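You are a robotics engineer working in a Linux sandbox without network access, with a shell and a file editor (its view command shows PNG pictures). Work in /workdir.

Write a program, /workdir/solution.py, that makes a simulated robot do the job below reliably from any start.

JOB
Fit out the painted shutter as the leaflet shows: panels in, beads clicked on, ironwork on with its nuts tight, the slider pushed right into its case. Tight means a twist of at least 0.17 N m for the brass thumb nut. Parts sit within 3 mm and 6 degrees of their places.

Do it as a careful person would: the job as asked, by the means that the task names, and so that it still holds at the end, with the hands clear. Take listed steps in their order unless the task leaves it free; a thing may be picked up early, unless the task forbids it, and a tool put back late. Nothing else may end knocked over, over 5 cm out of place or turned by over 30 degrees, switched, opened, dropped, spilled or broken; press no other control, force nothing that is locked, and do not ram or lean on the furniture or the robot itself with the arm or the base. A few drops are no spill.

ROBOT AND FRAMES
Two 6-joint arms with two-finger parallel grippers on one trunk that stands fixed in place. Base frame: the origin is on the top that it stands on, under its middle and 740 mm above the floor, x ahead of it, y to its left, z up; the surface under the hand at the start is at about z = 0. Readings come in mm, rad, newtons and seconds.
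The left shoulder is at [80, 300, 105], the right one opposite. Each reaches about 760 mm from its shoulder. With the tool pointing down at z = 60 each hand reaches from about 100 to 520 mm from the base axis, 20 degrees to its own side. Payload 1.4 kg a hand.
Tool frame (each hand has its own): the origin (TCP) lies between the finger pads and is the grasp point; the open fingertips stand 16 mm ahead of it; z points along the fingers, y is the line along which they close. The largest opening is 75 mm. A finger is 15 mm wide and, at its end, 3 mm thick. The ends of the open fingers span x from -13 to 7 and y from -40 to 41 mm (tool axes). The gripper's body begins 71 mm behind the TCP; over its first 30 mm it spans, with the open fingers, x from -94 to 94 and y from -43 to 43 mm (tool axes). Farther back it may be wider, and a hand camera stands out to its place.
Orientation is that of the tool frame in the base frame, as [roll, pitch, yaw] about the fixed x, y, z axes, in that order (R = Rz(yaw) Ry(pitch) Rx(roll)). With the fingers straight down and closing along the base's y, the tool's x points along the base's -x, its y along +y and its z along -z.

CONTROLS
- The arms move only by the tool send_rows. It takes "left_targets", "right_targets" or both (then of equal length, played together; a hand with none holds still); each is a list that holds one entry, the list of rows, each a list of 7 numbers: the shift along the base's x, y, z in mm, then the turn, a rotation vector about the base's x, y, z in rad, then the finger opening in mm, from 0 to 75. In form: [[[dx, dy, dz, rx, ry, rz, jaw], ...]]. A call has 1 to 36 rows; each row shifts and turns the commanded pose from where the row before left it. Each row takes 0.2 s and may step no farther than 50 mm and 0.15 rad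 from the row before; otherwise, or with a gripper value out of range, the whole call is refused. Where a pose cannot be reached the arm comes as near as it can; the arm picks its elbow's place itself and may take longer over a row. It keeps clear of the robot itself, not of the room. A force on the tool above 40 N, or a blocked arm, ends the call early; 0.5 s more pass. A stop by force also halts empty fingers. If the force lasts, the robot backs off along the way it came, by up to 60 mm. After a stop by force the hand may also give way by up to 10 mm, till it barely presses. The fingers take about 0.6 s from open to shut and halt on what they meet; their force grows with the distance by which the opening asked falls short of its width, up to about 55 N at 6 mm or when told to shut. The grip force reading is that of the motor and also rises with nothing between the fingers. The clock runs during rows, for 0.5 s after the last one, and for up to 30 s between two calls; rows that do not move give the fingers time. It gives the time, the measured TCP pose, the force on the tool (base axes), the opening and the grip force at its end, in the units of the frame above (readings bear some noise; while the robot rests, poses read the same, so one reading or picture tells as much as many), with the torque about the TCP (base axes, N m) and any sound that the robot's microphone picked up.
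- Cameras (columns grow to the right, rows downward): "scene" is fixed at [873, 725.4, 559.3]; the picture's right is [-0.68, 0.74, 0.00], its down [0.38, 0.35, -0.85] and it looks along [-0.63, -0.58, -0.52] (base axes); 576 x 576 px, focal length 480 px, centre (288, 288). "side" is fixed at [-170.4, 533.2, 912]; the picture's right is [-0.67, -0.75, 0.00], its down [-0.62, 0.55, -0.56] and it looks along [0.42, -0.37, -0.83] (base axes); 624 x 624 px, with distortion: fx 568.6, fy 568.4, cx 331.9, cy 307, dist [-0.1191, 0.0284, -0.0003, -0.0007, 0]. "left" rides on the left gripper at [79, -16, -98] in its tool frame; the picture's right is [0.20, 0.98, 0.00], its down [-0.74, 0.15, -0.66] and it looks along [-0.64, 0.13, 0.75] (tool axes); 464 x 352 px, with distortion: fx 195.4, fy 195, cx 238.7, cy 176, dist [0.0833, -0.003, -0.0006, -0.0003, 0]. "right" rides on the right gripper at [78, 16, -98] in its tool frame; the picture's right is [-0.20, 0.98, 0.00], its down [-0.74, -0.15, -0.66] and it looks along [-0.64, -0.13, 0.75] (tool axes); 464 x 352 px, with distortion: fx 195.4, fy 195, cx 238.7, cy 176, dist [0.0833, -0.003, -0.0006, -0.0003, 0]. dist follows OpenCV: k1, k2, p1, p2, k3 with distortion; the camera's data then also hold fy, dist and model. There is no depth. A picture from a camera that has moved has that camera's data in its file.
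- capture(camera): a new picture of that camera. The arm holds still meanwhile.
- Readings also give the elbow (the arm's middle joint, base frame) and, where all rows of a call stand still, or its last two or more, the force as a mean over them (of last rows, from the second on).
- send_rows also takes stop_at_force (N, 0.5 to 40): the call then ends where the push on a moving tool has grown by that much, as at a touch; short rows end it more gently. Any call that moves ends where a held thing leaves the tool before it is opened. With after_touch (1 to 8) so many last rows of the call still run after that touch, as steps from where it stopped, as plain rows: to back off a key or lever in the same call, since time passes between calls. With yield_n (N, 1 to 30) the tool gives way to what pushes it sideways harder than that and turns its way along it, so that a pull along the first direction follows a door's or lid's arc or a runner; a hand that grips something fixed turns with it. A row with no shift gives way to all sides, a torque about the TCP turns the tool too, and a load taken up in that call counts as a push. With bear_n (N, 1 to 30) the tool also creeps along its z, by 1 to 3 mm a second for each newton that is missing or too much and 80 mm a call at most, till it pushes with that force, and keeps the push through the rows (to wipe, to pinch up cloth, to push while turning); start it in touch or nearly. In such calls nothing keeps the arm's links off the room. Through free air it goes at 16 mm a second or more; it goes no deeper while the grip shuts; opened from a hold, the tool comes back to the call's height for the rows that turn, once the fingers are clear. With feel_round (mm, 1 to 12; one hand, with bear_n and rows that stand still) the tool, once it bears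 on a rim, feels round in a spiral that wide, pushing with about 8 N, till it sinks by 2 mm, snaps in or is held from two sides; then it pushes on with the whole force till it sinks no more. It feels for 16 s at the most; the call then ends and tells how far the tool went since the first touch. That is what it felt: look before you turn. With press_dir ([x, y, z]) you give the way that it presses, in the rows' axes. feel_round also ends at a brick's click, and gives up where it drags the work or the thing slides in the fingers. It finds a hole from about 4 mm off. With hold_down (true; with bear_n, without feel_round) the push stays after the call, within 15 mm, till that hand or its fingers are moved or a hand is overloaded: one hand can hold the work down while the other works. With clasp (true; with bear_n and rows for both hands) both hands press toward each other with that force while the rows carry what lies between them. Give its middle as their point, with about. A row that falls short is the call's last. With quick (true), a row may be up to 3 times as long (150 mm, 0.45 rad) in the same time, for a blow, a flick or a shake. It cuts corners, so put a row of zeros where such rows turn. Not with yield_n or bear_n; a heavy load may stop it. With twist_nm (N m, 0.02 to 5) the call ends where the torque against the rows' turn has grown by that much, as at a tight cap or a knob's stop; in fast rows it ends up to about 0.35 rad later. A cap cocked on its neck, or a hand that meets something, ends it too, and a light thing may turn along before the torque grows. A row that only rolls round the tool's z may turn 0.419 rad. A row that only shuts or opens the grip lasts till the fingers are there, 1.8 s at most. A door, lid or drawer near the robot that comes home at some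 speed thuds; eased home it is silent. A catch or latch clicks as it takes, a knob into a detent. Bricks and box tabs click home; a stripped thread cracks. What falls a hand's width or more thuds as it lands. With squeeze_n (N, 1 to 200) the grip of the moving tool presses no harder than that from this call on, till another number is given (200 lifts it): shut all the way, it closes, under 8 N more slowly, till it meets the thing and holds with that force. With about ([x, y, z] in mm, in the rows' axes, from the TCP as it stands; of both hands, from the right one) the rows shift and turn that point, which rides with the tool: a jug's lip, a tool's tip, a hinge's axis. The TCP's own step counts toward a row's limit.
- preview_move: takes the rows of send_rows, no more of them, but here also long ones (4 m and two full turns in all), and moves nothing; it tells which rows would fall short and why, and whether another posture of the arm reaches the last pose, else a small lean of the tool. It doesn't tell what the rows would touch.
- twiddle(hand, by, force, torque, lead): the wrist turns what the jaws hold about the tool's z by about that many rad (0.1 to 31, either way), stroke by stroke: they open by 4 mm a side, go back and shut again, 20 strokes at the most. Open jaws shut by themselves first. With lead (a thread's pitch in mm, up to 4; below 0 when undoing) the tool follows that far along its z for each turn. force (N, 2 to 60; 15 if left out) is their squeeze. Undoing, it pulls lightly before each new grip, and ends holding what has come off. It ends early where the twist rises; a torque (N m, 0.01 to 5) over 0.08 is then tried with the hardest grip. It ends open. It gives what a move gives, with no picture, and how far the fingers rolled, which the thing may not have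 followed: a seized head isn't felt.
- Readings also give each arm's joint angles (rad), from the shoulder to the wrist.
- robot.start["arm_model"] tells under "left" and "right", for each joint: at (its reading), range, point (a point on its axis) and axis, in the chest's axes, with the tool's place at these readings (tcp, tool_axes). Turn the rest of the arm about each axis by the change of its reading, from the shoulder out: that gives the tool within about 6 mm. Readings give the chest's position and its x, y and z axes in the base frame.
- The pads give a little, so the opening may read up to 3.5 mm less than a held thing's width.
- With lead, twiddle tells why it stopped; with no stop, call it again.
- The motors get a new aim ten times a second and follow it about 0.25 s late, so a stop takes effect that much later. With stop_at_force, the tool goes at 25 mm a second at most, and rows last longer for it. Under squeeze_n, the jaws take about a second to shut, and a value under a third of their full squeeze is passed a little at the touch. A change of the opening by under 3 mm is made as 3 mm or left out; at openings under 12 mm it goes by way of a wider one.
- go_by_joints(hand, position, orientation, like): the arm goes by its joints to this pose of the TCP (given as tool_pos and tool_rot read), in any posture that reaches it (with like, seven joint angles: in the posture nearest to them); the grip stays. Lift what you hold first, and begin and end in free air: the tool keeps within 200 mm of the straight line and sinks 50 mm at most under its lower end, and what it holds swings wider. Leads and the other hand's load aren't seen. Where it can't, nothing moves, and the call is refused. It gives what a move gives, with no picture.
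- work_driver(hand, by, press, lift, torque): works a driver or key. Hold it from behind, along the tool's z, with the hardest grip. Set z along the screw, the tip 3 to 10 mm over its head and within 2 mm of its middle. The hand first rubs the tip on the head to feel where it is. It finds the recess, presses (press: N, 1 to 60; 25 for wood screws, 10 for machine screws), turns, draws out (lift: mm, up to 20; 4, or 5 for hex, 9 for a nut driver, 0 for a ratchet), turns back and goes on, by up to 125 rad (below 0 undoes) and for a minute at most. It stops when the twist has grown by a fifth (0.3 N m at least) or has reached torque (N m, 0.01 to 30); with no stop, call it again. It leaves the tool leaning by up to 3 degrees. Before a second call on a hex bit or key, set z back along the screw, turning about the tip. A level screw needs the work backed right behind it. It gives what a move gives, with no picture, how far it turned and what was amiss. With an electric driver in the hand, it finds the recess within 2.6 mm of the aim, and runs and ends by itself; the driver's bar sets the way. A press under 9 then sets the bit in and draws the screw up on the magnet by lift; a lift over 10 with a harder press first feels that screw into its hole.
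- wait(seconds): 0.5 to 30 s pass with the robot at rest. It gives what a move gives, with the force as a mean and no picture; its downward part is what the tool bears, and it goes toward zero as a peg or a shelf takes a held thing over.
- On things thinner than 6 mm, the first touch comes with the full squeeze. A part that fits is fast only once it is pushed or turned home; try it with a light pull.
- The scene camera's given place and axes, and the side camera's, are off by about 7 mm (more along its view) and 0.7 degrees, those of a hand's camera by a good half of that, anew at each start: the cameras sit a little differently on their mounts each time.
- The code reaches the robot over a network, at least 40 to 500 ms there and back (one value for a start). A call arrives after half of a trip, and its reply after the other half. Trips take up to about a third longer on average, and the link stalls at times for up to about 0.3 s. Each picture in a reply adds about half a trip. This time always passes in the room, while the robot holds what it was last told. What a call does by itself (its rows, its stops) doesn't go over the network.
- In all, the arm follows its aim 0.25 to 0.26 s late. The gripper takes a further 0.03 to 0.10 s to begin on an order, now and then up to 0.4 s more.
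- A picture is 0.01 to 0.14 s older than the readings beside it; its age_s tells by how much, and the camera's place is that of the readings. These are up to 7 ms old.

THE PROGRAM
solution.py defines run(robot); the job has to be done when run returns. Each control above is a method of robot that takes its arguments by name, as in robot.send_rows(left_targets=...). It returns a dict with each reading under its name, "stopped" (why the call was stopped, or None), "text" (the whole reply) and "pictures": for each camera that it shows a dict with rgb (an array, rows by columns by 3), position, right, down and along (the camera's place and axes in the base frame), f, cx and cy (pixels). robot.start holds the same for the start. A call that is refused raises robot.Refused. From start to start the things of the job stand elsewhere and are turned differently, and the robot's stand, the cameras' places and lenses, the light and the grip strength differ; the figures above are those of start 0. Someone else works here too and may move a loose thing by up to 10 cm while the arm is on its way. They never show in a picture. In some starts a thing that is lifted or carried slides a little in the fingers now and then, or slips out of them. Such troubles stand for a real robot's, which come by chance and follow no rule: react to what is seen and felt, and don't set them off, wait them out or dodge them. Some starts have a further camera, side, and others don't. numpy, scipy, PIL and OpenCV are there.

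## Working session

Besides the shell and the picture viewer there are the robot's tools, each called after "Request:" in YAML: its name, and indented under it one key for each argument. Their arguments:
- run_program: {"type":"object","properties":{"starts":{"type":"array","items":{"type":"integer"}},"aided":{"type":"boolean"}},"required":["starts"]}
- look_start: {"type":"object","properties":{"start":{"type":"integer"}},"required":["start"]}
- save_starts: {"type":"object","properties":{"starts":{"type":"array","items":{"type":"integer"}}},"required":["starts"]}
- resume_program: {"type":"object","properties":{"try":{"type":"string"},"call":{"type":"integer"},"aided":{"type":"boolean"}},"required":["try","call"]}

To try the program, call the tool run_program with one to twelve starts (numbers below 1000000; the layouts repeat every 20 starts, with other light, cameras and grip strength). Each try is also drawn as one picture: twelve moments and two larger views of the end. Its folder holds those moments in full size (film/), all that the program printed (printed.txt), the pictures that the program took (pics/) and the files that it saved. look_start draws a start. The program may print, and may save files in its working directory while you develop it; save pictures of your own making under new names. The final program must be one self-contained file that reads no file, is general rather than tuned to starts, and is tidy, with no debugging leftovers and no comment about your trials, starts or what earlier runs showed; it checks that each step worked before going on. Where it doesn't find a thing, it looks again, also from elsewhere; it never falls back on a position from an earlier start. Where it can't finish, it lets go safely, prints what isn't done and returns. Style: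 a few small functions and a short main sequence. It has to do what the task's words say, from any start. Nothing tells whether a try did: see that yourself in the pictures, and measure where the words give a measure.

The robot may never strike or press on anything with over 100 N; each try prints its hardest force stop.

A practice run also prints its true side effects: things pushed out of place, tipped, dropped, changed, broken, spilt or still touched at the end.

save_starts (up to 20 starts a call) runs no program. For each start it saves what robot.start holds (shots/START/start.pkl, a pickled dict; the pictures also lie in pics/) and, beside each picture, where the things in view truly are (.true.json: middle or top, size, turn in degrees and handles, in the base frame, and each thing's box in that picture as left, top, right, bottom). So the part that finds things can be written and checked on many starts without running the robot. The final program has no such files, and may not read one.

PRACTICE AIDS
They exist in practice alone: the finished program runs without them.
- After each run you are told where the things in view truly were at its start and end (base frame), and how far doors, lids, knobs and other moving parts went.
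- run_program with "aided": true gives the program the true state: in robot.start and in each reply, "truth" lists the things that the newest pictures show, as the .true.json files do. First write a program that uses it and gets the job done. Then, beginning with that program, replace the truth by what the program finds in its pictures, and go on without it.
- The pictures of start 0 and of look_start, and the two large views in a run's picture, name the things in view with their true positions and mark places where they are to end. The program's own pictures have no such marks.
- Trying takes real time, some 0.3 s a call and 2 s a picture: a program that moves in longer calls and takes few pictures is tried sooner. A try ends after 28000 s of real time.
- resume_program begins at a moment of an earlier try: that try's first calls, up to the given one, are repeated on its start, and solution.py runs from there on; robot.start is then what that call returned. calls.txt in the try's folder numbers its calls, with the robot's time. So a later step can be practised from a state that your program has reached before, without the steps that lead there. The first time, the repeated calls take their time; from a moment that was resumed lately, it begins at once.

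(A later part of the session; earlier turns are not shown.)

```bash
cd /workdir && cat src/c_arm.py src/d_plan.py
```

```text
# ---------------------------------------------------------------- arms

DOWN = np.diag([-1., 1, -1, 1])                        # the tool with its fingers straight down
FLANGE = shift(-44, 0, -166.25) @ DOWN                 # the tool as seen from the wrist
LOW = np.array([-2.4, -1.5, -1.0, -3.05, -1.5, -2.04])
HIGH = np.array([2.4, 2.0, 1.45, -.05, 1.5, 2.04])
# The left hand's finger outlines as its camera sees them, each from its root outside over the tip to the inside.
FINGERS = np.array([[[5.3, -25.7, -59.5], [5.4, -25.6, -54.7], [5.3, -8.1, -12.7], [4.9, -3.5, 14.1],
                     [4.6, -.8, 16.3], [-11.4, -.4, 9.3], [-50.5, -2.8, -35.5]],
                    [[3.3, 24.5, -65.6], [5.0, 22.6, -49.4], [5.3, 6.9, -12.4], [5.1, 2.0, 15.3],
                     [3.9, 0, 16.0], [-6.6, -1.5, 12.4], [-49.4, 1.7, -32.4]]])
# Errors of an arm: its foot, joint zeros, sag, the tool's seat, and what holds near the last look alone.
ERRORS = np.r_[spread((20, 20, 5), (1, 1, 3.5)), np.radians([2.5] * 4 + [5] + [.8] * 5), spread(1, .3), spread(.8, .2)]
LOCAL = slice(22, 28)


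def forward(a):
    """The tool's pose, from the arm's foot, at joint angles a."""
    return (turn(2, a[0]) @ shift(20, 0, 105) @ turn(1, a[1]) @ shift(0, 0, 264) @ turn(1, a[2]) @ shift(245, 0, 60)
            @ turn(1, a[3]) @ shift(0, 0, -74) @ turn(0, a[4]) @ turn(2, a[5]) @ FLANGE)


def inverse(tool):
    """Joint angles for tool poses given from the arm's foot; out of reach the elbow is past its limit."""
    x, y, up, _ = np.moveaxis(tool @ inv(FLANGE), (-2, -1), (0, 1))
    swing, forearm = np.arctan2(y[3], x[3]), np.hypot(245, 60)
    out, aside = np.cos(swing) * x + np.sin(swing) * y, np.cos(swing) * y - np.sin(swing) * x
    pitch = np.arctan2(out[2], up[2])
    r, z = out[3] - 20 + 74 * np.sin(pitch), up[3] - 105 + 74 * np.cos(pitch)
    bend = np.arccos(np.clip((r * r + z * z - 264 ** 2 - forearm ** 2) / (2 * 264 * forearm), -1, 1))
    shoulder = np.arctan2(r, z) - np.arctan2(forearm * np.sin(bend), 264 + forearm * np.cos(bend))
    elbow = bend - np.arctan2(245, 60)
    return np.stack([swing, shoulder, elbow, pitch - shoulder - elbow, -np.arcsin(np.clip(aside[2], -1, 1)),
                     np.arctan2(aside[0], aside[1])], -1)


TUCKED = inverse(shift(270, 0, 200) @ turn(1, -.26) @ DOWN)


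def slack(a):
    """How far, in rad, joint angles are from their nearest limit."""
    return np.minimum(a - LOW, HIGH - a).min(-1)


def stretch(a):
    """From 0 to 1: how near the arm is to being straight, where its model no longer holds well."""
    return ramp(a[..., 2], -.55, -.95)


def joint_path(corners, step=.12):
    """Joint angles in even steps from the first corner through the others."""
    path = []
    for a, b in zip(corners, corners[1:]):
        count = int(max(np.abs(b - a).max() / step, norm(forward(a)[:3, 3] - forward(b)[:3, 3]) / (290 * step))) + 1
        path += [a + (b - a) * (k + 1) / count for k in range(count)]
    return path


def routes(start, goal):
    """Ways for the tool from one pose to another: straight, then level at several heights, then more and more drawn in."""
    a, b = inverse(start), inverse(goal)
    straight = [start, *map(forward, joint_path([a, b]))]
    for lift in (None, 0, 12, 25):
        heights = np.linspace(start[2, 3], goal[2, 3], len(straight))
        route = [shift(0, 0, (z if lift is None else heights.max() + lift) - T[2, 3]) @ T for z, T in zip(heights, straight)]
        if slack(inverse(np.array(route))).min() > 0:
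            yield route[1:] if lift is None else route + [goal]
    for tuck in (0, .1, .2, .35, .6, 1):
        corners = [a, *(end + tuck * (TUCKED - end) * (0, 1, 1, 1, 1, 0) for end in (a, b)), b]
        yield list(map(forward, joint_path(corners)))


def between(A, B, t):
    T = shift(*(A[:3, 3] + t * (B[:3, 3] - A[:3, 3])))
    T[:3, :3] = A[:3, :3] @ from_vector(t * to_vector(inv(A) @ B))[:3, :3]
    return T


def rows_through(poses, jaw):
    return [[*map(float, B[:3, 3] - A[:3, 3]), *map(float, to_vector(B @ inv(A))[3:].round(9)), jaw]
            for A, B in zip(poses, poses[1:])]


class Arm:
    """One arm with its hand camera. Its methods take and give true poses, in shutter axes."""

    def __init__(self, robot, name, sounds):
        self.robot, self.name, self.sounds, self.side = robot, name, sounds, 1 if name == "left" else -1
        self.foot = shift(60, 300 * self.side, 0)           # in the robot's axes
        self.stand = self.foot                              # in shutter axes, once the shutter is found
        self.errors, self.doubt = np.zeros(len(ERRORS)), np.diag(ERRORS ** 2)
        self.reply, self.jaw, self.parked, self.other = robot.start, 75., False, None
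        self.held = self.grasp = self.taken = None          # the part in the hand, the grip and its first pose there
        self.lost = None                                    # the kind and the last pose of a part that slipped out
        self.shunned, self.previewed = [], {}               # tool poses that went wrong, and those asked about
        self.looked_from, self.gains = self.reading(), 1
        self.mount = self.given_mount = inv(self.foot @ self.reading()) @ View(robot.start["pictures"][name]).pose

    def read(self, what):
        return self.reply[f"{self.name}_{what}"]

    def reading(self):
        T = shift(*self.read("tool_pos"))
        T[:3, :3] = Rotation.from_euler("xyz", self.read("tool_rot")).as_matrix()
        return inv(self.foot) @ T

    def true(self, reading, errors=None):
        """Where the tool is when it reads so."""
        e, a = self.errors if errors is None else errors, inverse(reading)
        upper, fore, hand = np.sin(a[1]), np.cos(a[1] + a[2]), np.sin(a[1:4].sum())
        sag = [0, e[11] * upper + e[12] * fore, e[13] * fore, e[14] * hand, e[15] * np.sin(a[4]), 0]
        bent = forward(a + np.r_[0, e[6:11]] + sag) @ inv(forward(a)) @ reading
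        return self.stand @ from_vector(e[:6]) @ bent @ from_vector(e[16:22] + e[LOCAL])

    def tool(self):
        return self.true(self.reading())

    def aim(self, goal):
        """The reading at which the tool is at the goal."""
        reading = inv(self.stand @ from_vector(self.errors[:6])) @ goal
        for _ in range(3):
            reading = reading @ inv(self.true(reading)) @ goal
        return reading

    def call(self, control, **arguments):
        self.parked = False
        try:
            self.reply = getattr(self.robot, control)(**arguments)
        except self.robot.Refused as refusal:
            raise Trouble(f"a move was refused: {refusal}")
        self.sounds.add(str(self.reply.get("heard", "")))
        if self.held and self.read("gripper_width") < self.grasp.width - 6:
            self.held, self.lost = None, (self.held.kind, self.tool() @ self.held.pose)
            raise Trouble("it slipped out of the fingers")
        return self.reply

    def play(self, readings, jaw=None, rest=0, origin=None, **options):
        """Moves on through these readings, from the present one unless told otherwise. Returns why it stopped early."""
        self.jaw = self.jaw if jaw is None else float(min(jaw, 75))
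        poses = [self.reading() if origin is None else origin]
        for goal in readings:
            step, start = to_vector(inv(poses[-1]) @ goal), poses[-1]
            count = int(max(norm(step[:3]) / 40, norm(step[3:]) / (.4 if options.get("quick") else .14))) + 1
            poses += [between(start, goal, (k + 1) / count) for k in range(count)]
        rows = rows_through(poses + poses[-1:] * rest, self.jaw)
        for first in range(0, len(rows), 36):
            if self.call("send_rows", **{self.name + "_targets": [rows[first:first + 36]]}, **options)["stopped"]:
                break
        return self.reply["stopped"]

    def angles(self, goals):
        """Roughly, the joint readings at which the tool is at the goals."""
        return inverse(inv(self.stand @ from_vector(self.errors[:6])) @ goals) - np.r_[0, self.errors[6:11]]

    def reaches(self, goal):
        """Whether the arm gets to a goal without meeting the robot; asked near the feet, with the other arm parked."""
        out, key = (goal - self.stand)[:2, 3], tuple(np.rint(goal[:3] * (30, 30, 30, .3)).flat)
        if self.other.parked and min(norm(out), norm((goal - self.other.stand)[:2, 3])) < 215 and key not in self.previewed:
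            end = inverse(self.aim(shift(*-4 * unit(out), 0) @ goal))
            path = joint_path([inverse(self.reading()), np.r_[end[0], TUCKED[1:5], end[5]], end], .35)
            rows = rows_through([self.reading(), *map(forward, path)], 75.)
            self.previewed[key] = "every row is in reach" in self.robot.preview_move(**{self.name + "_targets": [rows]})
        return self.previewed.get(key, True)

    def give_up(self, goal, why):
        """Ends a step, and has the planner prefer another tool pose next time."""
        self.shunned.append(goal)
        raise Trouble(why)

    def leaned(self, goal):
        """The goal, leaned outward as little as brings it within reach."""
        x, y = goal[:2, 3] - self.stand[:2, 3]
        pivot = spot(*goal[:3, 3], np.degrees(np.arctan2(y, x)))
        choices = np.array([pivot @ turn(1, -lean) @ inv(pivot) @ goal for lean in np.arange(0, .9, .02)])
        return choices[slack(self.angles(choices)).clip(max=.03).argmax()]

    def move(self, goal, **options):
        return self.play([self.aim(goal)], **options)

    def grip(self, opening):
        self.play([], opening, rest=1)
        return self.read("gripper_width")

    def press(self, way, newtons, **options):
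        """Bears on something in a direction."""
        way = unit((self.aim(shift(*10 * way) @ self.tool()) - self.reading())[:3, 3])
        self.play([], rest=6, bear_n=newtons, press_dir=way.tolist(), **options)

    def settle(self, goal, within=.7, tries=5, **options):
        """Creeps up to a goal in free air, against the joints' friction."""
        for _ in range(tries):
            if apart(self.tool(), goal) < within or self.move(goal, rest=1, **options):
                break

    def fingers(self, width):
        return (FINGERS + np.array([[[0, -width / 2, 0]], [[0, width / 2, 0]]])) * (1, self.side, 1)

    def capture(self):
        """A picture that knows the arm's reading and the hand's opening."""
        view = View(self.robot.capture(camera=self.name)["pictures"][self.name])
        view.rgb *= self.gains
        view.reading, view.width = inv(self.foot) @ view.pose @ inv(self.given_mount), self.read("gripper_width")
        return view

    def mask_hand(self, view):
        hand = np.zeros(view.free.shape, np.uint8)
        for u in view.pixels(carry(inv(self.mount), self.fingers(view.width))):
            cv2.fillPoly(hand, [np.rint(np.vstack([u, (u[-1, 0], 400), (u[0, 0], 400)])).astype(np.int32)], 1)
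        hand[int(u[-1, 1]) - 15:] = 1
        view.free &= cv2.dilate(hand, np.ones((7, 7))) == 0

    def calibrate_mount(self, views):
        """Finds the camera's true place on the hand from the open fingers' outlines."""
        ends = self.fingers(75)
        edge = np.repeat(range(6), (6, 25, 14, 1, 4, 25))
        t = np.concatenate([(np.arange(n) + .5) / n for n in np.bincount(edge)])[:, None]
        points = (ends[:, edge] * (1 - t) + ends[:, edge + 1] * t).reshape(-1, 3)
        tangents = ((ends[:, edge + 1] - ends[:, edge]) * np.array([-1, 1])[:, None, None] * self.side).reshape(-1, 3)
        sides, prior = np.tile((ANY, BLACK), (len(points), 1)), np.diag(spread((3, 3, 6), .4) ** -2)

        def seen(d):
            back = inv(self.given_mount @ from_vector(d))
            return carry(back, points), *views[0].normals(carry(back, points), tangents @ back[:3, :3].T)

        def contrast(d):
            there, normal, _ = seen(d)
            pixels = views[0].pixels(there) + np.array([-3, 3])[:, None, None] * normal
            return sum(-np.diff(tint(view.colours(pixels))[..., 0], axis=0).clip(-.2, 0).mean() for view in views)

        d = max((np.r_[xyz, 0, 0, 0.] for xyz in box(range(-9, 10, 3), range(-9, 10, 3), range(-20, 21, 4))), key=contrast)
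        for reach in (8, 6, 4, 3, 2, 2):
            there, normal, moves = seen(d)
            jacobian, H, g = -np.c_[moves, np.cross(there, moves)], prior.copy(), -prior @ d
            for view in views:
                offset, merit = find_edges(view, view.pixels(there), normal, sides, reach)
                weight = 4 / len(views) * merit / (1 + (4 * offset / reach) ** 2)
                H += jacobian.T @ (jacobian * weight[:, None])
                g += jacobian.T @ (weight * offset)
            d = d + np.linalg.solve(H, g)
        self.mount = self.given_mount @ from_vector(d)

    def fade(self, view):
        """Forgets what was local to the last look, the more the farther this one is from it."""
        keep = .9 * np.exp(-norm(to_vector(inv(self.looked_from) @ view.reading) * (1, 1, 1, 200, 200, 200)) / 60)
        far, last = stretch(inverse(view.reading)), self.errors[LOCAL]
        fresh = np.diag(ERRORS[LOCAL] * (1 + 7 * far * bool(self.held))) ** 2 + np.outer(last, last)
        self.errors[LOCAL] *= keep
        self.doubt[LOCAL] *= keep
        self.doubt[:, LOCAL] *= keep
        self.doubt[LOCAL, LOCAL] += fresh * (1 - keep ** 2)
        self.looked_from = view.reading

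    def absorb(self, view, parts, rough):
        """Fits a view and folds the camera pose that it shows into the arm's errors, as a Kalman filter.

        While the model is still rough, the fit starts from many poses. Returns how well the view fits.
        """
        expected = view.pose = self.true(view.reading) @ self.mount
        jacobian = np.array([to_vector(inv(expected) @ self.true(view.reading, self.errors + d) @ self.mount)
                             for d in np.eye(len(ERRORS)) * 1e-5]).T / 1e-5
        before, starts, fits = jacobian @ self.doubt @ jacobian.T, [expected], []
        rough = bool(rough or np.trace(self.doubt[LOCAL, LOCAL]) > 12)
        if rough:
            starts += [inv(shutter_match([view], (0, 0), 330, range(-14, 15, 2))) @ expected]
            starts += [start @ from_vector(d) for d in np.random.default_rng(0).multivariate_normal(np.zeros(6), before, 8)
                       for start in starts]
        for view.pose in starts:
            after, agreement = fit_camera(view, expected, before, parts, (14, 10, 7) * rough + (8, 5, 3, 2, 2))
            miss = to_vector(inv(expected) @ view.pose)
            fits.append((agreement - .06 * bool(fits) - miss @ inv(before) @ miss / 400, after, view.pose))
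            if fits[-1][0] > .62:
                break
        agreement, after, view.pose = max(fits, key=lambda fit: fit[0])
        gain, errors = self.doubt @ jacobian.T @ inv(before), self.errors
        for _ in range(3):
            miss = to_vector(inv(self.true(view.reading) @ self.mount) @ view.pose)
            self.errors = errors + gain @ (miss + jacobian @ (self.errors - errors))
        self.doubt = self.doubt - gain @ (before - after) @ gain.T
        return agreement

    def learn(self, view, parts, rough=False):
        """Refines the arm's model by a view; one that fits badly is tried again, trusting the model less."""
        self.fade(view)
        errors, doubt, outcomes = self.errors, self.doubt, []
        for mistrust in (0, 10):
            self.errors, self.doubt = errors, doubt.copy()
            self.doubt[LOCAL, LOCAL] += np.diag(mistrust * ERRORS[LOCAL]) ** 2
            agreement = self.absorb(view, parts, rough) - .008 * mistrust
            outcomes.append((agreement, self.errors, self.doubt, view.pose))
            if rough or agreement > .55:
                break
        agreement, self.errors, self.doubt, view.pose = max(outcomes, key=lambda outcome: outcome[0])
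        if len(outcomes) > 1:
            say("  mistrust %.2f %.2f" % (outcomes[0][0], outcomes[1][0]), self.errors[LOCAL][:3])
        return agreement

    def calibrate(self, views, order):
        """Fits the arm's model afresh to views of the shutter, taken in this order. Tells whether they agree."""
        self.errors, self.doubt = np.zeros(len(ERRORS)), np.diag(ERRORS ** 2)
        self.calibrate_mount(views)
        for view in views:
            self.mask_hand(view)
        agreements = [self.learn(views[k], [], rough=True) for k in order]
        say(" ".join("%.2f" % a for a in agreements), self.errors[:3], np.degrees(self.errors[3:11]), 100 * white_balance(views))
        if min(agreements[:2]) < .5:
            return False
        self.gains = white_balance(views)
        for view in views:
            view.rgb *= self.gains
        return True


# ---------------------------------------------------------------- planning

# The leaflet on its stand behind the board, and the wall at the bench's end.
ROOM = Shape([(np.vstack([box((240, 440), (-245, 245), [0]), box([340], (-245, 245), [290])]), ANY),
              (box((-900, 900), (-900, -765), (0, 900)), ANY)])
# The arms' feet and the camera mast, in the robot's axes.
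TRUNK = Shape([(rod((60, y, 0), (60, y, 170), 48), ANY) for y in (300, -300)]
              + [(box((25, 97), (y - 102, y + 102), (0, 8)), ANY) for y in (300, -300)]
              + [(rod((0, 0, 0), (0, 0, 55), 55), ANY), (rod((0, 0, 0), (0, 0, 600), 25), ANY)])

RELAY = 2.5      # the cost of setting a part down on its way
SLIDE = 122      # how far outside its place the slider starts
# A part that is let go this many degrees from a stance topples into it.
LEAN = {"long bead": 30, "short bead": 30, "handle": 28, "nut": 14, "slider": 13}


class Grip:
    """A way to hold a part: the pads' place, the tool's turn and tilt when the part is rolled so, and the width held.

    A makeshift grip serves to move a part, but not to fit it.
    """

    def __init__(self, point, roll, degrees, tilt, width, cost, makeshift):
        self.tilt, self.makeshift = tilt, makeshift
        self.pose = (shift(*point) @ turn(0, -np.radians(roll)) @ spot(0, 0, 0, degrees) @ turn(1, -np.radians(tilt))
                     @ DOWN @ shift(0, 0, -9))
        self.width, self.opening, self.cost = width, width + 12, cost + (tilt / (50 if roll else 30)) ** 2


def grips(point, turns, width, cost=0., tilts=range(-20, 41, 5), roll=0, makeshift=False):
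    return [Grip(point, roll, degrees, tilt, width, cost, makeshift) for degrees in turns for tilt in tilts]


ALONG, ACROSS, WIDE = (0, 180), (90, 270), range(-45, 46, 5)
TURNING = (10, 20)    # tilts that bring the wrist about over a nut, so that the arm hardly swings to turn it


def bead_grips(y, z, width, roll):
    """Grips on a bead in one stance: by its middle, by its ends, and aslant to wedge a finger in beside a wall."""
    ways = grips((0, y, z), ALONG, width, roll=roll)
    for side in (1, -1):
        ways += grips((26 * side, y, z), ALONG, width, 1, range(-45, 46, 15), roll, True)
        for x in (-30, 0, 30):
            point = carry(rolled("short bead", -roll), (x, 6 * side, 13))
            ways += grips(point, ALONG, width, 3, (-20, 0, 20), roll + 18 * side, True)
    return ways


# A bead that lies on its side or its back is taken by the very fingertips, to be toppled.
BEAD_GRIPS = bead_grips(0, 10.5, 18, 0) + bead_grips(9.5, 7, 14, 90) + bead_grips(-9.5, 7, 14, -90) + bead_grips(0, -1, 18, 180)
GRIPS = {"panel": grips((0, 0, 20), ALONG, 40) + grips((0, 0, 20), ACROSS, 60, .3),
         "long bead": BEAD_GRIPS,
         "short bead": BEAD_GRIPS,
         "hinge": grips((0, 29.6, 12), ALONG, 15) + grips((0, 29.6, 11), ACROSS, 51, .3),
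         "case": grips((5, 0, 14), ALONG, 17),
         "handle": (grips((0, 0, 33), ALONG, 10) + grips((28, 0, 30), ALONG, 10, 1) + grips((-28, 0, 30), ALONG, 10, 1)
                    + grips((0, 3, 36.3), ALONG, 10, roll=102)),
         "nut": (grips((0, 0, 15), range(0, 360, 20), 24, tilts=TURNING)
                 + grips((0, 0, 15), range(0, 360, 20), 24, tilts=(0, 30), makeshift=True)
                 + grips((0, 1, 13.8), ACROSS, 24, tilts=WIDE, roll=90)
                 + grips((0, 2, 9.8), ALONG, 20, 1, WIDE, 90)
                 + grips((0, 0, 9), ACROSS, 24, tilts=WIDE, roll=180)
                 + grips((0, 0, 9), (0, 30, 60, 120, 150, 180, 210, 240, 300, 330), 24, tilts=[0], roll=180)),
         "slider": (grips((-41.5, 0, 28), range(0, 360, 30), 15.5, tilts=(0, 10, 20, 30))
                    + grips((-41.5, 2, 26.5), ACROSS, 15.5, tilts=WIDE, roll=82)
                    + grips((-41.5, -2, 26.5), ACROSS, 15.5, tilts=WIDE, roll=-82))}


# A finger at several heights z of the tool: how far it reaches back along x, and how thick it is.
SECTIONS = ((13, -6, 3), (7, -12, 4.5), (0, -20, 6), (-12, -31, 8), (-30, -48, 15), (-52, -55, 25))
FINGER = Shape([(np.vstack([box((5, back), (0, thick), [z]) for z, back, thick in some]), BLACK)
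                for some in (SECTIONS[:4], SECTIONS[3:])])


def hand_points(opening):
    """Points (x, y, z, radius) that cover the fingers, the hand, its camera and the wrist, in tool axes."""
    points = [(x, s * (opening / 2 + t), z, 0) for z, back, thick in SECTIONS for x in np.linspace(5, back, 3)
              for t in (0, thick) for s in (1, -1)]
    points += [(x, y, -83, 13) for x in np.linspace(opening / 3 - 108, 0, 4) for y in (-40, 0, 40)]
    return np.array(points + [(79, 16, -98, 20), (79, -16, -98, 20), (-44, 0, -130, 45)])


def clearance(arm, tool, opening, parts, load=None):
    """Least distance of the hand, the wrist and a part in the hand from all else."""
    hand = hand_points(opening)
    wrist = tool @ inv(FLANGE) @ turn(2, -arm.angles(tool)[5])
    points = np.vstack([carry(tool, hand[:, :3]), carry(wrist, [(55, 0, 0), (0, 0, 74)])])
    radii = np.r_[hand[:, 3], 50, 50]
    if load:
        points = np.vstack([points, carry(tool @ load.pose, load.shape.skin)])
        radii = np.r_[radii, np.zeros(len(load.shape.skin))]
    things = [(SHUTTER, np.eye(4)), (ROOM, np.eye(4)), (TRUNK, arm.stand @ inv(arm.foot))]
    near = [(p.shape, p.pose) for p in parts if norm(p.pose[:3, 3] - tool[:3, 3]) < p.shape.radius + 130]
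    gaps = [(shape.distance(carry(inv(pose), points)) - radii).min() for shape, pose in things + near]
    if near:
        x, y, z = carry(inv(tool), np.vstack([carry(pose, shape.skin) for shape, pose in near])).T
        gaps.append(FINGER.distance(np.c_[x, abs(y) - opening / 2, z]).min())
    return min(gaps)


def reach_cost(arm, tools):
    """0 where tool poses, and those a little above them, are well within reach; more toward its limits."""
    there, above = arm.angles(tools), arm.angles(shift(0, 0, 20) @ tools)
    spare = np.minimum(slack(there), slack(above))
    return np.where(spare > .015, 2 * ramp(spare, .15, .015) ** 2 + 5 * stretch(above), np.inf)


def room_cost(arm, tool, grip, parts):
    gap = clearance(arm, shift(0, 0, 6) @ tool, grip.opening, parts)
    cost = 4 * ramp(gap, 6, 0) + 20 * ramp(gap, 0, -10) + 2 * sum(apart(tool, bad) < 12 for bad in arm.shunned)
    return cost if arm.reaches(tool) else np.inf


def cheapest(choices, extra):
    """The least (cost, choice) of such pairs after a dearer reckoning adds extra(*choice) to each."""
    best = np.inf, None
    for cost, choice in sorted(choices, key=lambda pair: pair[0]):
        if cost >= best[0]:
            break
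        best = min(best, (cost + extra(*choice), choice), key=lambda pair: pair[0])
    return best


def stroke(arm, place, tilt, parts):
    """The longest run of tool poses, turning clockwise, along which a hand so tilted can turn a nut on its stud."""
    facing, runs = spot(*place[:3, 3], np.degrees(np.arctan2(*(place - arm.stand)[1::-1, 3]))), [[]]
    for grip in grips((0, 0, 18), range(140, -141, -7), 24, tilts=[tilt]):
        tool = facing @ grip.pose
        if (slack(arm.angles(tool)) > .04 and stretch(arm.angles(tool)) < .35
                and clearance(arm, tool, 34, parts) > 1 and arm.reaches(tool)):
            runs[-1].append(tool)
        else:
            runs.append([])
    return max(runs, key=len)


def stroke_cost(run, tools):
    """The cost of putting a nut on with these tool poses: the more of the run is left from there, the less."""
    alike = np.einsum("aij,bij->ab", tools[:, :3, :3], np.reshape(run, (-1, 4, 4))[:, :3, :3]) > 2.994
    return np.where(alike, 40 / np.arange(len(run), 0, -1), np.inf).min(1, initial=np.inf)


def transfer(arms, kind, source, places, parts, final=False):
    """The cheapest way (cost, (arm, grip, pose)) for one hand to bring a part from a pose to one of some places."""
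    ways = [g for g in GRIPS[kind] if source[2] @ g.pose[:, 2] < -.65 and abs(source[2] @ g.pose[:, 1]) < .5
            and places[0][2] @ g.pose[:, 2] < (-.7 if final else -.2) and not (final and g.makeshift)]
    poses, choices = np.array([g.pose for g in ways]), []
    for arm in arms if ways else []:
        take = reach_cost(arm, source @ poses) + [g.cost for g in ways]
        if take.min() == np.inf:
            continue
        runs = [stroke(arm, places[0], tilt, parts) for tilt in TURNING if final and kind == "nut"]
        for pose in places:
            cost = take + reach_cost(arm, pose @ poses)
            if final and kind == "slider":
                cost += reach_cost(arm, pose @ shift(SLIDE, 0, 0) @ poses)
            if runs:
                cost += np.min([stroke_cost(run, pose @ poses) for run in runs], 0)
            choices += [(c, (arm, g, pose)) for c, g in zip(cost, ways) if c < np.inf]
    return cheapest(choices, lambda arm, g, pose: sum(room_cost(arm, p @ g.pose, g, parts) for p in (source, pose)))


def free_spots(arms, kind, roll, parts, margin=2):
    """Level places, clear of all else and away from the arms' feet, where a part can lie in a stance."""
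    corners = carry(laid(kind, roll), SHAPES[kind].corners)
    low, high = corners.min(0) - margin, corners.max(0) + margin
    sole = box(*(np.linspace(low[i], high[i], int((high[i] - low[i]) / 7) + 2) for i in (0, 1)), [3])
    things = [(p.shape, p.pose) for p in parts] + [(TRUNK, arms[0].stand @ inv(arms[0].foot))]
    for x, y in itertools.product((-215, -185, -90, 0, 90, 180), range(-400, 401, 40)):
        if min(norm(arm.stand[:2, 3] - (x, y)) for arm in arms) < 190:
            continue
        z = ground(np.array([[x, y, 0.]]))[0]
        for degrees in [0] if kind == "nut" else range(0, 180, 45):
            above = carry(spot(x, y, z, degrees), sole)
            if (SHUTTER.distance(above - (0, 0, 4)).max() < 0 and SHUTTER.distance(above).min() > 1.5
                    and all(thing.distance(carry(inv(there), np.vstack([above, above + 24 * UP]))).min() > 12
                            for thing, there in things)):
                yield from (spot(x, y, z, degrees + more) for more in range(0, 360, 45 if kind == "nut" else 180))


def toppling(kind, roll):
    """The next stance on the way to upright, and the roll at which the part is let go to fall into it."""
    toward = 90 if roll == 180 else 0
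    return toward, toward + np.sign(roll) * LEAN.get(kind, 0)


def plan(arms, part, place, parts):
    """The next move (cost, (arm, grip, pose)) for a part: to its place, or first to a spot on the way there."""
    kind, roll, others = part.kind, stance(part.kind, part.pose), [p for p in parts if p is not part]

    def onward(ground_pose, lying):
        source = ground_pose @ laid(kind, lying)
        if lying:
            return RELAY + transfer(arms, kind, source, [ground_pose @ laid(kind, toppling(kind, lying)[1])], others)[0]
        return transfer(arms, kind, source, variants(kind, place), others, True)[0]

    if entered(kind, part.pose, place):
        return transfer(arms, kind, part.pose, [min(variants(kind, place), key=lambda p: apart(p, part.pose))], others, True)
    best = transfer(arms, kind, part.pose, variants(kind, place), others, True)
    for lying, held_at, enough in [(*toppling(kind, roll), RELAY)] + [(roll, roll, 12)] * bool(roll):
        moves = []
        for pose in free_spots(arms, kind, lying, others, 8 if roll else 2) if best[0] > enough else []:
            cost, move = transfer(arms, kind, part.pose, [pose @ laid(kind, held_at)], others)
            way = sum(norm((pose - end)[:2, 3]) for end in (part.pose, place))
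            moves.append((cost + RELAY + way / 1000, (move, pose)))
        cost, choice = cheapest(moves, lambda _, pose: onward(pose, lying))
        if cost < best[0]:
            best = cost, choice[0]
    return best
```

```bash
cd /workdir && cat src/a_model.py src/dev.py
```

```text
"""Fits out the painted shutter: panels, beads, ironwork, nuts and slider.

All poses are 4 x 4 matrices in mm, in shutter axes: the origin lies on the bench under the shutter's
middle, x points toward the hinge side, z up. A part's own origin is the middle of its underside, with
x along its length. The hand cameras fit edge models of the shutter and the parts to each picture;
every such fit also refines a model of the arm's errors.
"""
import copy
import itertools

import cv2
import numpy as np
from numpy.linalg import inv, norm
from scipy.ndimage import gaussian_filter, map_coordinates
from scipy.optimize import linprog
from scipy.spatial import ConvexHull
from scipy.spatial.transform import Rotation

# ---------------------------------------------------------------- poses


def shift(x, y, z):
    T = np.eye(4)
    T[:3, 3] = x, y, z
    return T


def turn(axis, angle):
    T, i, j = np.eye(4), (axis + 1) % 3, (axis + 2) % 3
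    T[i, i] = T[j, j] = np.cos(angle)
    T[j, i], T[i, j] = np.sin(angle), -np.sin(angle)
    return T


def spot(x, y, z, degrees=0):
    return shift(x, y, z) @ turn(2, np.radians(degrees))


def from_vector(d):
    T = shift(*d[:3])
    T[:3, :3] = cv2.Rodrigues(np.array(d[3:], float))[0]
    return T


def to_vector(T):
    return np.r_[T[:3, 3], Rotation.from_matrix(T[:3, :3]).as_rotvec()]


def carry(T, points):
    return np.asarray(points) @ T[:3, :3].T + T[:3, 3]


def unit(v):
    return v / np.maximum(norm(v, axis=-1, keepdims=True), 1e-9)


def ramp(value, zero, one):
    return ((value - zero) / (one - zero)).clip(0, 1)


def spread(mm, degrees):
    """Standard deviations of a pose, as six numbers."""
    return np.r_[np.broadcast_to(mm, 3), np.radians(np.broadcast_to(degrees, 3))]


def heading(T):
    return np.degrees(np.arctan2(T[1, 0], T[0, 0]))


def apart(A, B):
    """How far the origins of two poses, and points 50 mm from them, lie apart."""
    return norm(to_vector(inv(A) @ B) * (1, 1, 1, 50, 50, 50))


# ---------------------------------------------------------------- shapes

ANY, RED, PLY, TEAL, ORANGE, BLACK, BRASS, STEEL, BENCH = range(9)
# Weighted log brightness, log red / green and log blue / green of each material.
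COLOURS = np.array([[2.05, .17, -.27], [1.98, .60, -.32], [2.20, .16, -.34], [2.18, -.40, -.03],
                    [2.02, .60, -.60], [1.72, .06, -.06], [1.95, .33, -1.2], [2.05, .08, -.10],
                    [2.05, .18, -.26]])
BOARD_RGB = np.array([157, 133, 92])
BOARD, TOP, PLATE = 9.0, 36.7, 3.0    # heights of the board, of the shutter's face and of an iron plate


def box(xs, ys, zs):
    return np.array(list(itertools.product(xs, ys, zs)), float)


def rod(a, b, radius, sides=16):
    axis = unit(np.subtract(b, a))
    u = unit(np.cross(axis, (0, 1, 0) if abs(axis[1]) < .9 else (1, 0, 0)))
    t = np.arange(sides) * 2 * np.pi / sides
    ring = radius * (1 + 3.3 / sides ** 2) * (np.outer(np.cos(t), u) + np.outer(np.sin(t), np.cross(axis, u)))
    return np.vstack([ring + a, ring + b])


class Shape:
    """Convex solids, each (corners, material), and upright holes, each (x, y, radius), in its plate."""

    def __init__(self, solids, holes=()):
        self.solids, self.holes = solids, holes
        self.corners = np.vstack([corners for corners, _ in solids])
        self.materials = np.array([material for _, material in solids])
        planes, first, ends, faces = [], [], [], []
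        for corners, _ in solids:
            hull = ConvexHull(corners)
            sides, face = np.unique(hull.equations.round(4) + 0., axis=0, return_inverse=True)
            first.append(sum(map(len, planes)))
            planes.append(sides)
            face = face.ravel() + first[-1]
            for (f, k), g in np.ndenumerate(hull.neighbors):
                if g > f and face[f] != face[g]:
                    ends.append(corners[np.delete(hull.simplices[f], k)])
                    faces.append((face[f], face[g]))
        self.planes, self.first = np.vstack(planes), np.array(first)
        self.ends, self.faces = np.array(ends), np.array(faces)
        self.radius = norm(self.corners, axis=1).max()
        self.middle = (self.corners.min(0) + self.corners.max(0)) / 2
        skin = np.linspace(self.ends[:, 0], self.ends[:, 1], 15).reshape(-1, 3)
        self.skin = skin[np.unique((skin // 9).astype(int), axis=0, return_index=True)[1]]

    def hit(self, eye, rays):
        """Multiple of each ray at which it first meets the shape, and the material and the normal there."""
        slope = (rays @ self.planes[:, :3].T + 1e-12).astype(np.float32)
        t = -(self.planes[:, :3] @ eye + self.planes[:, 3]).astype(np.float32) / slope
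        enter = np.maximum.reduceat(np.where(slope < 0, t, -1e9), self.first, 1)
        leave = np.minimum.reduceat(np.where(slope > 0, t, 1e9), self.first, 1)
        enter[(enter > leave) | (enter < 0)] = 1e9
        depth = enter.min(1)
        return depth, self.materials[enter.argmin(1)], self.planes[abs(t - depth[:, None]).argmin(1), :3]

    def distance(self, points):
        heights = (points @ self.planes[:, :3].T + self.planes[:, 3]).astype(np.float32)
        return np.maximum.reduceat(heights, self.first, 1).min(1)


STUDS = [(88.3, 125), (88.3, -125), (-93, 175), (-93, 15), (-93, -45)]
PINS = [(88.3, 151), (88.3, 99), (88.3, -99), (88.3, -151), (-77, -165), (-109, -165)]


def shutter_shape():
    """The frame with its rebates, tongues, studs and pins, on its board on the bench."""
    solids = []
    for zs, x, y in (((TOP - 10, TOP), 46, 55.8), ((BOARD, TOP - 10), 37.4, 47.4)):
        solids += [(box((s * x, s * 125), (-200, 200), zs), RED) for s in (1, -1)]
        solids += [(box((-x, x), ys, zs), RED) for ys in ((-200, -85 - y), (y - 85, 85 - y), (85 + y, 200))]
    for middle, s in itertools.product((85, -85), (1, -1)):
        solids += [(box((s * 47.6, s * 52.4), (middle - 58.5, middle + 58.5), (TOP, TOP + 4.8)), PLY),
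                   (box((-29.7, 29.7), (middle + s * 57.6, middle + s * 62.4), (TOP, TOP + 4.8)), PLY),
                   (box((s * 85, s * 137), (2 * middle, 2.5 * middle), (BOARD, BOARD + 10)), PLY)]
    solids += [(rod((x, y, TOP), (x, y, TOP + 13.5), 2.7, 8), STEEL) for x, y in STUDS]
    solids += [(rod((x, y, TOP), (x, y, TOP + 6.6), 2.1, 8), STEEL) for x, y in PINS]
    return Shape(solids + [(box((-149.7, 229.2), (-449, 449), (0, BOARD)), PLY),
                           (box((-900, 900), (-1500, 1500), (-50, 0)), BENCH)])


def bead_shape(length):
    return Shape([(box((.4 - length / 2, length / 2 - .4), (-8.55, 8.55), (.6, 13.1)), TEAL)])


BOW = [(-57, 0, 6), (-40, 0, 25), (-20, 0, 36.8), (20, 0, 36.8), (40, 0, 25), (57, 0, 6)]
SHUTTER = shutter_shape()
SHAPES = {
    "panel": Shape([(box((-54.9, 54.9), (-45, 45), (1.2, 9.3)), ORANGE),
                    (box((-30, 30), (-20.2, 20.2), (9.3, 20.5)), ORANGE)]),
    "long bead": bead_shape(138),
    "short bead": bead_shape(80),
    "hinge": Shape([(box((-36, 36), (-37, 22), (0, PLATE)), BLACK), (box((-25, 25), (22, 29), (0, PLATE)), BLACK),
                    (rod((-25, 29.6, 7.6), (25, 29.6, 7.6), 7.3), BLACK)],
                   [(0, -14.8, 3.6), (26, -14.8, 3), (-26, -14.8, 3)]),
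    "case": Shape([(box((-84, 84), (-22, 22), (0, 3.4)), BLACK),
                   (box((-29, 84), (-8.6, 8.6), (3.4, 18)), BLACK)],
                  [(-69, 0, 3.7), (51, 16, 3.1), (51, -16, 3.1)]),
    "handle": Shape([(box((s * 52, s * 95), (-13, 13), (0, PLATE)), BLACK) for s in (1, -1)]
                    + [(rod(a, b, 5.1, 12), BLACK) for a, b in zip(BOW, BOW[1:])],
                    [(80, 0, 3.6), (-80, 0, 3.6)]),
    "nut": Shape([(rod((0, 0, 8), (0, 0, 19.6), 11.7, 24), BRASS), (rod((0, 0, 0), (0, 0, 8), 7.5), BRASS),
                  (rod((0, 0, -.1), (0, 0, 19.7), 2.7, 12), ANY)]),
    "slider": Shape([(box((-62, 62), (-5, 5), (0, 10)), STEEL),
                     (np.vstack([rod((-41.5, 0, 20.7), (-41.5, 0, 31), 7.8),
                                 rod((-41.5, 0, 31), (-41.5, 0, 33.6), 5.2)]), BRASS)]),
}
# The leaflet's steps, in order: each kind of part with its places.
STEPS = {
    "panel": [spot(0, y, TOP - 10, 90) for y in (85, -85)],
    "long bead": [spot(x, y, TOP, 90) for y in (85, -85) for x in (50, -50)],
    "short bead": [spot(0, y, TOP) for y in (-145, -25, 25, 145)],
    "hinge": [spot(103.1, y, TOP, -90) for y in (-125, 125)],
    "case": [spot(-93, -114, TOP, -90)],
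    "handle": [spot(-93, 95, TOP, -90)],
    "nut": [spot(x, y, TOP + PLATE) for x, y in STUDS],
    "slider": [spot(-93, -150, TOP + 3.8, -90)],
}
UP, OUTSIDE = np.array([0., 0, 1]), np.array([0., -1, 0])
# For each kind: the side it comes from, how far from its place it first meets something, and how far when it is in.
ENTRIES = {"panel": (UP, 11, 0), "long bead": (UP, 5, 0), "short bead": (UP, 13.5, 0), "hinge": (UP, 13.5, 0),
           "case": (UP, 13.5, 0), "handle": (UP, 13.5, 0), "nut": (UP, 10.5, 4.2), "slider": (OUTSIDE, 110.5, 0)}
TWO_WAY = ("panel", "long bead", "short bead", "handle", "nut")    # alike after half a turn
# The stances in which parts may lie besides upright, as degrees of roll about their x.
ROLLS = {"long bead": (90, -90, 180), "short bead": (90, -90, 180), "handle": (102,), "nut": (62, 90, 180),
         "slider": (82, -82)}


def rolled(kind, degrees):
    return shift(*SHAPES[kind].middle) @ turn(0, np.radians(degrees)) @ shift(*-SHAPES[kind].middle)


def laid(kind, roll):
    """A part's pose when it is rolled so and touches the level 0."""
    corners = SHAPES[kind].corners
    return shift(0, 0, corners[:, 2].min() - carry(rolled(kind, roll), corners)[:, 2].min()) @ rolled(kind, roll)


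def stance(kind, pose):
    """The roll of the stance that is nearest to a pose."""
    return max((0, *ROLLS.get(kind, ())), key=lambda roll: (pose @ rolled(kind, -roll))[2, 2])


def variants(kind, pose):
    """The poses in which a part is the same as in this one."""
    turns = range(0, 360, 20) if kind == "nut" else (0, 180) if kind in TWO_WAY else [0]
    return [pose @ spot(0, 0, 0, degrees) for degrees in turns]


def nearest_alike(kind, pose, other):
    """Of the poses that look like this one, the nearest to another.

    A bead's groove is too faint to see; where all else is even, the bead is taken to have tipped outward.
    """
    alike = variants(kind, pose) + (variants(kind, pose @ rolled(kind, 180)) if "bead" in kind else [])
    return max(alike, key=lambda p: np.trace(p[:3, :3].T @ other[:3, :3]) + .3 * p[:2, 2] @ unit(p[:2, 3]))


def way_to_go(kind, pose, place):
    """How far a part is from its place along its way in; infinite where it is off that way."""
    out, miss = ENTRIES[kind][0], (pose - place)[:3, 3]
    askew = min(norm(to_vector(inv(p) @ pose)[3:]) for p in variants(kind, place))
    return miss @ out if norm(np.cross(miss, out)) < (9 if kind == "slider" else 4.5) and askew < .25 else np.inf


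def entered(kind, pose, place):
    return way_to_go(kind, pose, place) < ENTRIES[kind][1] - 2


class Trouble(Exception):
    """A step did not work out."""


class Part:
    """A part where it is believed to be; a held part's pose is relative to the tool."""

    def __init__(self, kind, pose, score=0.):
        self.kind, self.shape, self.pose, self.score = kind, SHAPES[kind], pose, score
        self.fitted = self.whole = self.sure = self.studied = False

    def middle(self):
        return carry(self.pose, self.shape.middle)

    def level(self):
        return (self.pose @ rolled(self.kind, -stance(self.kind, self.pose)))[2, 2] > np.cos(.04)

    def overlaps(self, other):
        return any(p.shape.distance(carry(inv(p.pose) @ q.pose, .7 * q.shape.skin + .3 * q.shape.middle)).min() < 0
                   for p, q in ((self, other), (other, self)))




# ======== DEV
import pickle, time, re, os, traceback
np.set_printoptions(precision=1,suppress=True,linewidth=200)
FILES={}
def out(name,mode='wb'):
    if name not in FILES: FILES[name]=open(name,mode)
    return FILES[name]
def keep(name,item): pickle.dump(item,out(name));out(name).flush()
def say(*a,end='\n'): print(*a,end=end,file=out('say.txt','w'),flush=True)
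class Overtime(BaseException): pass
WALL=7000
def mm(T): return '('+' '.join('%.1f'%v for v in to_vector(T)*(1,1,1,57.3,57.3,57.3))+')'
def brief(arm):
    t=[l for l in arm.reply['text'].split('\n') if not re.match(r'(left|right)[_ ](tool|force|moment|grip|joint|elbow|mean)|chest|time_s|truth',l)]
    t=re.sub(r'; the commanded pose[^/]*| \((left|right) hand\)|the (left|right) tool |stopped in ','',' / '.join(t)).replace('the force on the tool changed by as much as was asked','FORCE')
    return 'F%s w%.1f %s'%(np.array(arm.read('force')),arm.read('gripper_width'),t[:200])
def light(r): return {**r,'pictures':{c:None for c in r.get('pictures',{})}}
class Rec:
    def __init__(s,robot):
        s.r=robot; s.Refused=robot.Refused; s.start=robot.start; s.truth=robot.start.get('truth'); s.n=0; s.t0=time.time(); s.waited=s.sim=s.previews=0
        keep('log.stream',('start',{},light(robot.start)))
    def __getattr__(s,n):
        if n.startswith('__'): raise AttributeError(n)
        def f(**k):
            t=time.time()
            if t-s.t0>WALL: raise Overtime
            r=getattr(s.r,n)(**k)
            if n=='preview_move': s.previews+=1;return r
            r['wall']=time.time()-t; r['cpu']=time.process_time(); s.waited+=r['wall']; s.sim=r.get('time_s',s.sim)
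            keep('log.stream',(n,k,light(r))); s.truth=r.get('truth',s.truth); s.n+=1
            return r
        return f
def snap(job):
    d=dict(parts=[(p.kind,p.pose,p.score,p.fitted) for p in job.parts],working=job.working and job.working.name,
      arms=[{k:v for k,v in vars(a).items() if k not in('robot','held','grasp','sounds','previewed','other')} for a in job.arms])
    for a in d['arms']: a['reply']={k:v for k,v in a['reply'].items() if k!='pictures'}
    return pickle.loads(pickle.dumps(d))
def restore(job,d):
    job.parts=[]
    for k,pose,sc,f in d['parts']:
        p=Part(k,pose,sc);p.fitted=f;p.sure=True;job.parts.append(p)
    for a,v in zip(job.arms,d['arms']):
        vars(a).update(v)
        if a.name==d['working']:job.working=a
SNAPS={};LOOKS=[]
_learn=Arm.learn
def learn(arm,view,parts,**k):
    a=_learn(arm,view,parts,**k);view.look=dict(n=view.n,arm=arm.name,pose=view.pose.copy(),mount=arm.mount,gains=arm.gains,width=view.width,agreement=a,held=False,
        part=None,parts=[(q.kind,q.pose.copy(),q.fitted) for q in parts]);LOOKS.append(view.look)
    return a
Arm.learn=learn
def note_held(view,arm,parts):
    view.look.update(held=True,part=(arm.held.kind,arm.held.pose.copy(),arm.held.score),before=arm.taken.copy(),parts=[(q.kind,q.pose.copy(),q.fitted) for q in parts])
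def note_part(views,p):
    for v in views:v.look.update(part=(p.kind,p.pose.copy(),p.score),parts=[q for q in v.look['parts'] if q[2] or q[0]!=p.kind or norm((q[1]-p.pose)[:3,3])>25])
def after_tight(job,arm):pass
TABLE={0: [873.0, 725.0, 559.0], 1: [1027.0, 992.0, 647.0], 2: [854.0, 797.0, 456.0], 3: [-318.0, 815.0, 563.0], 4: [-587.0, 935.0, 531.0], 5: [3.0, 67.0, 1156.0], 6: [961.0, 1674.0, 510.0], 7: [210.0, 1009.0, 592.0], 8: [-634.0, 1102.0, 386.0], 9: [-28.0, 1021.0, 346.0], 10: [-471.0, 1146.0, 544.0], 11: [-560.0, 1190.0, 486.0], 12: [-376.0, 1110.0, 614.0], 13: [933.0, 1055.0, 650.0], 14: [-586.0, 1020.0, 522.0], 15: [-360.0, 915.0, 499.0], 16: [7.0, -493.0, 1036.0], 17: [-269.0, 966.0, 570.0], 18: [217.0, 1426.0, 553.0], 19: [17.0, -571.0, 898.0]}
def which(R): return min(TABLE,key=lambda s:norm(np.subtract(R.start["pictures"]["scene"]["position"],TABLE[s])))
_capture=Arm.capture
def capture(arm):
    v=_capture(arm);v.n=getattr(arm.robot,'n',0);return v
Arm.capture=capture
def run(robot):
    R=Rec(robot);t=time.process_time()
    try: main(R)
    except Overtime: say('OVERTIME');print('OVERTIME')
    except Exception: say(traceback.format_exc());print('CRASH')
    finally:
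        import resource
        say('calls',R.n,'previews',R.previews,'cpu %.0f'%(time.process_time()-t),'waited %.0f'%R.waited,'wall %.0f'%(time.time()-R.t0),'sim',R.sim,'MB',resource.getrusage(0).ru_maxrss//1024)
        pickle.dump(SNAPS,open('snaps.pkl','wb'));pickle.dump(LOOKS,open('looks.pkl','wb'))
```

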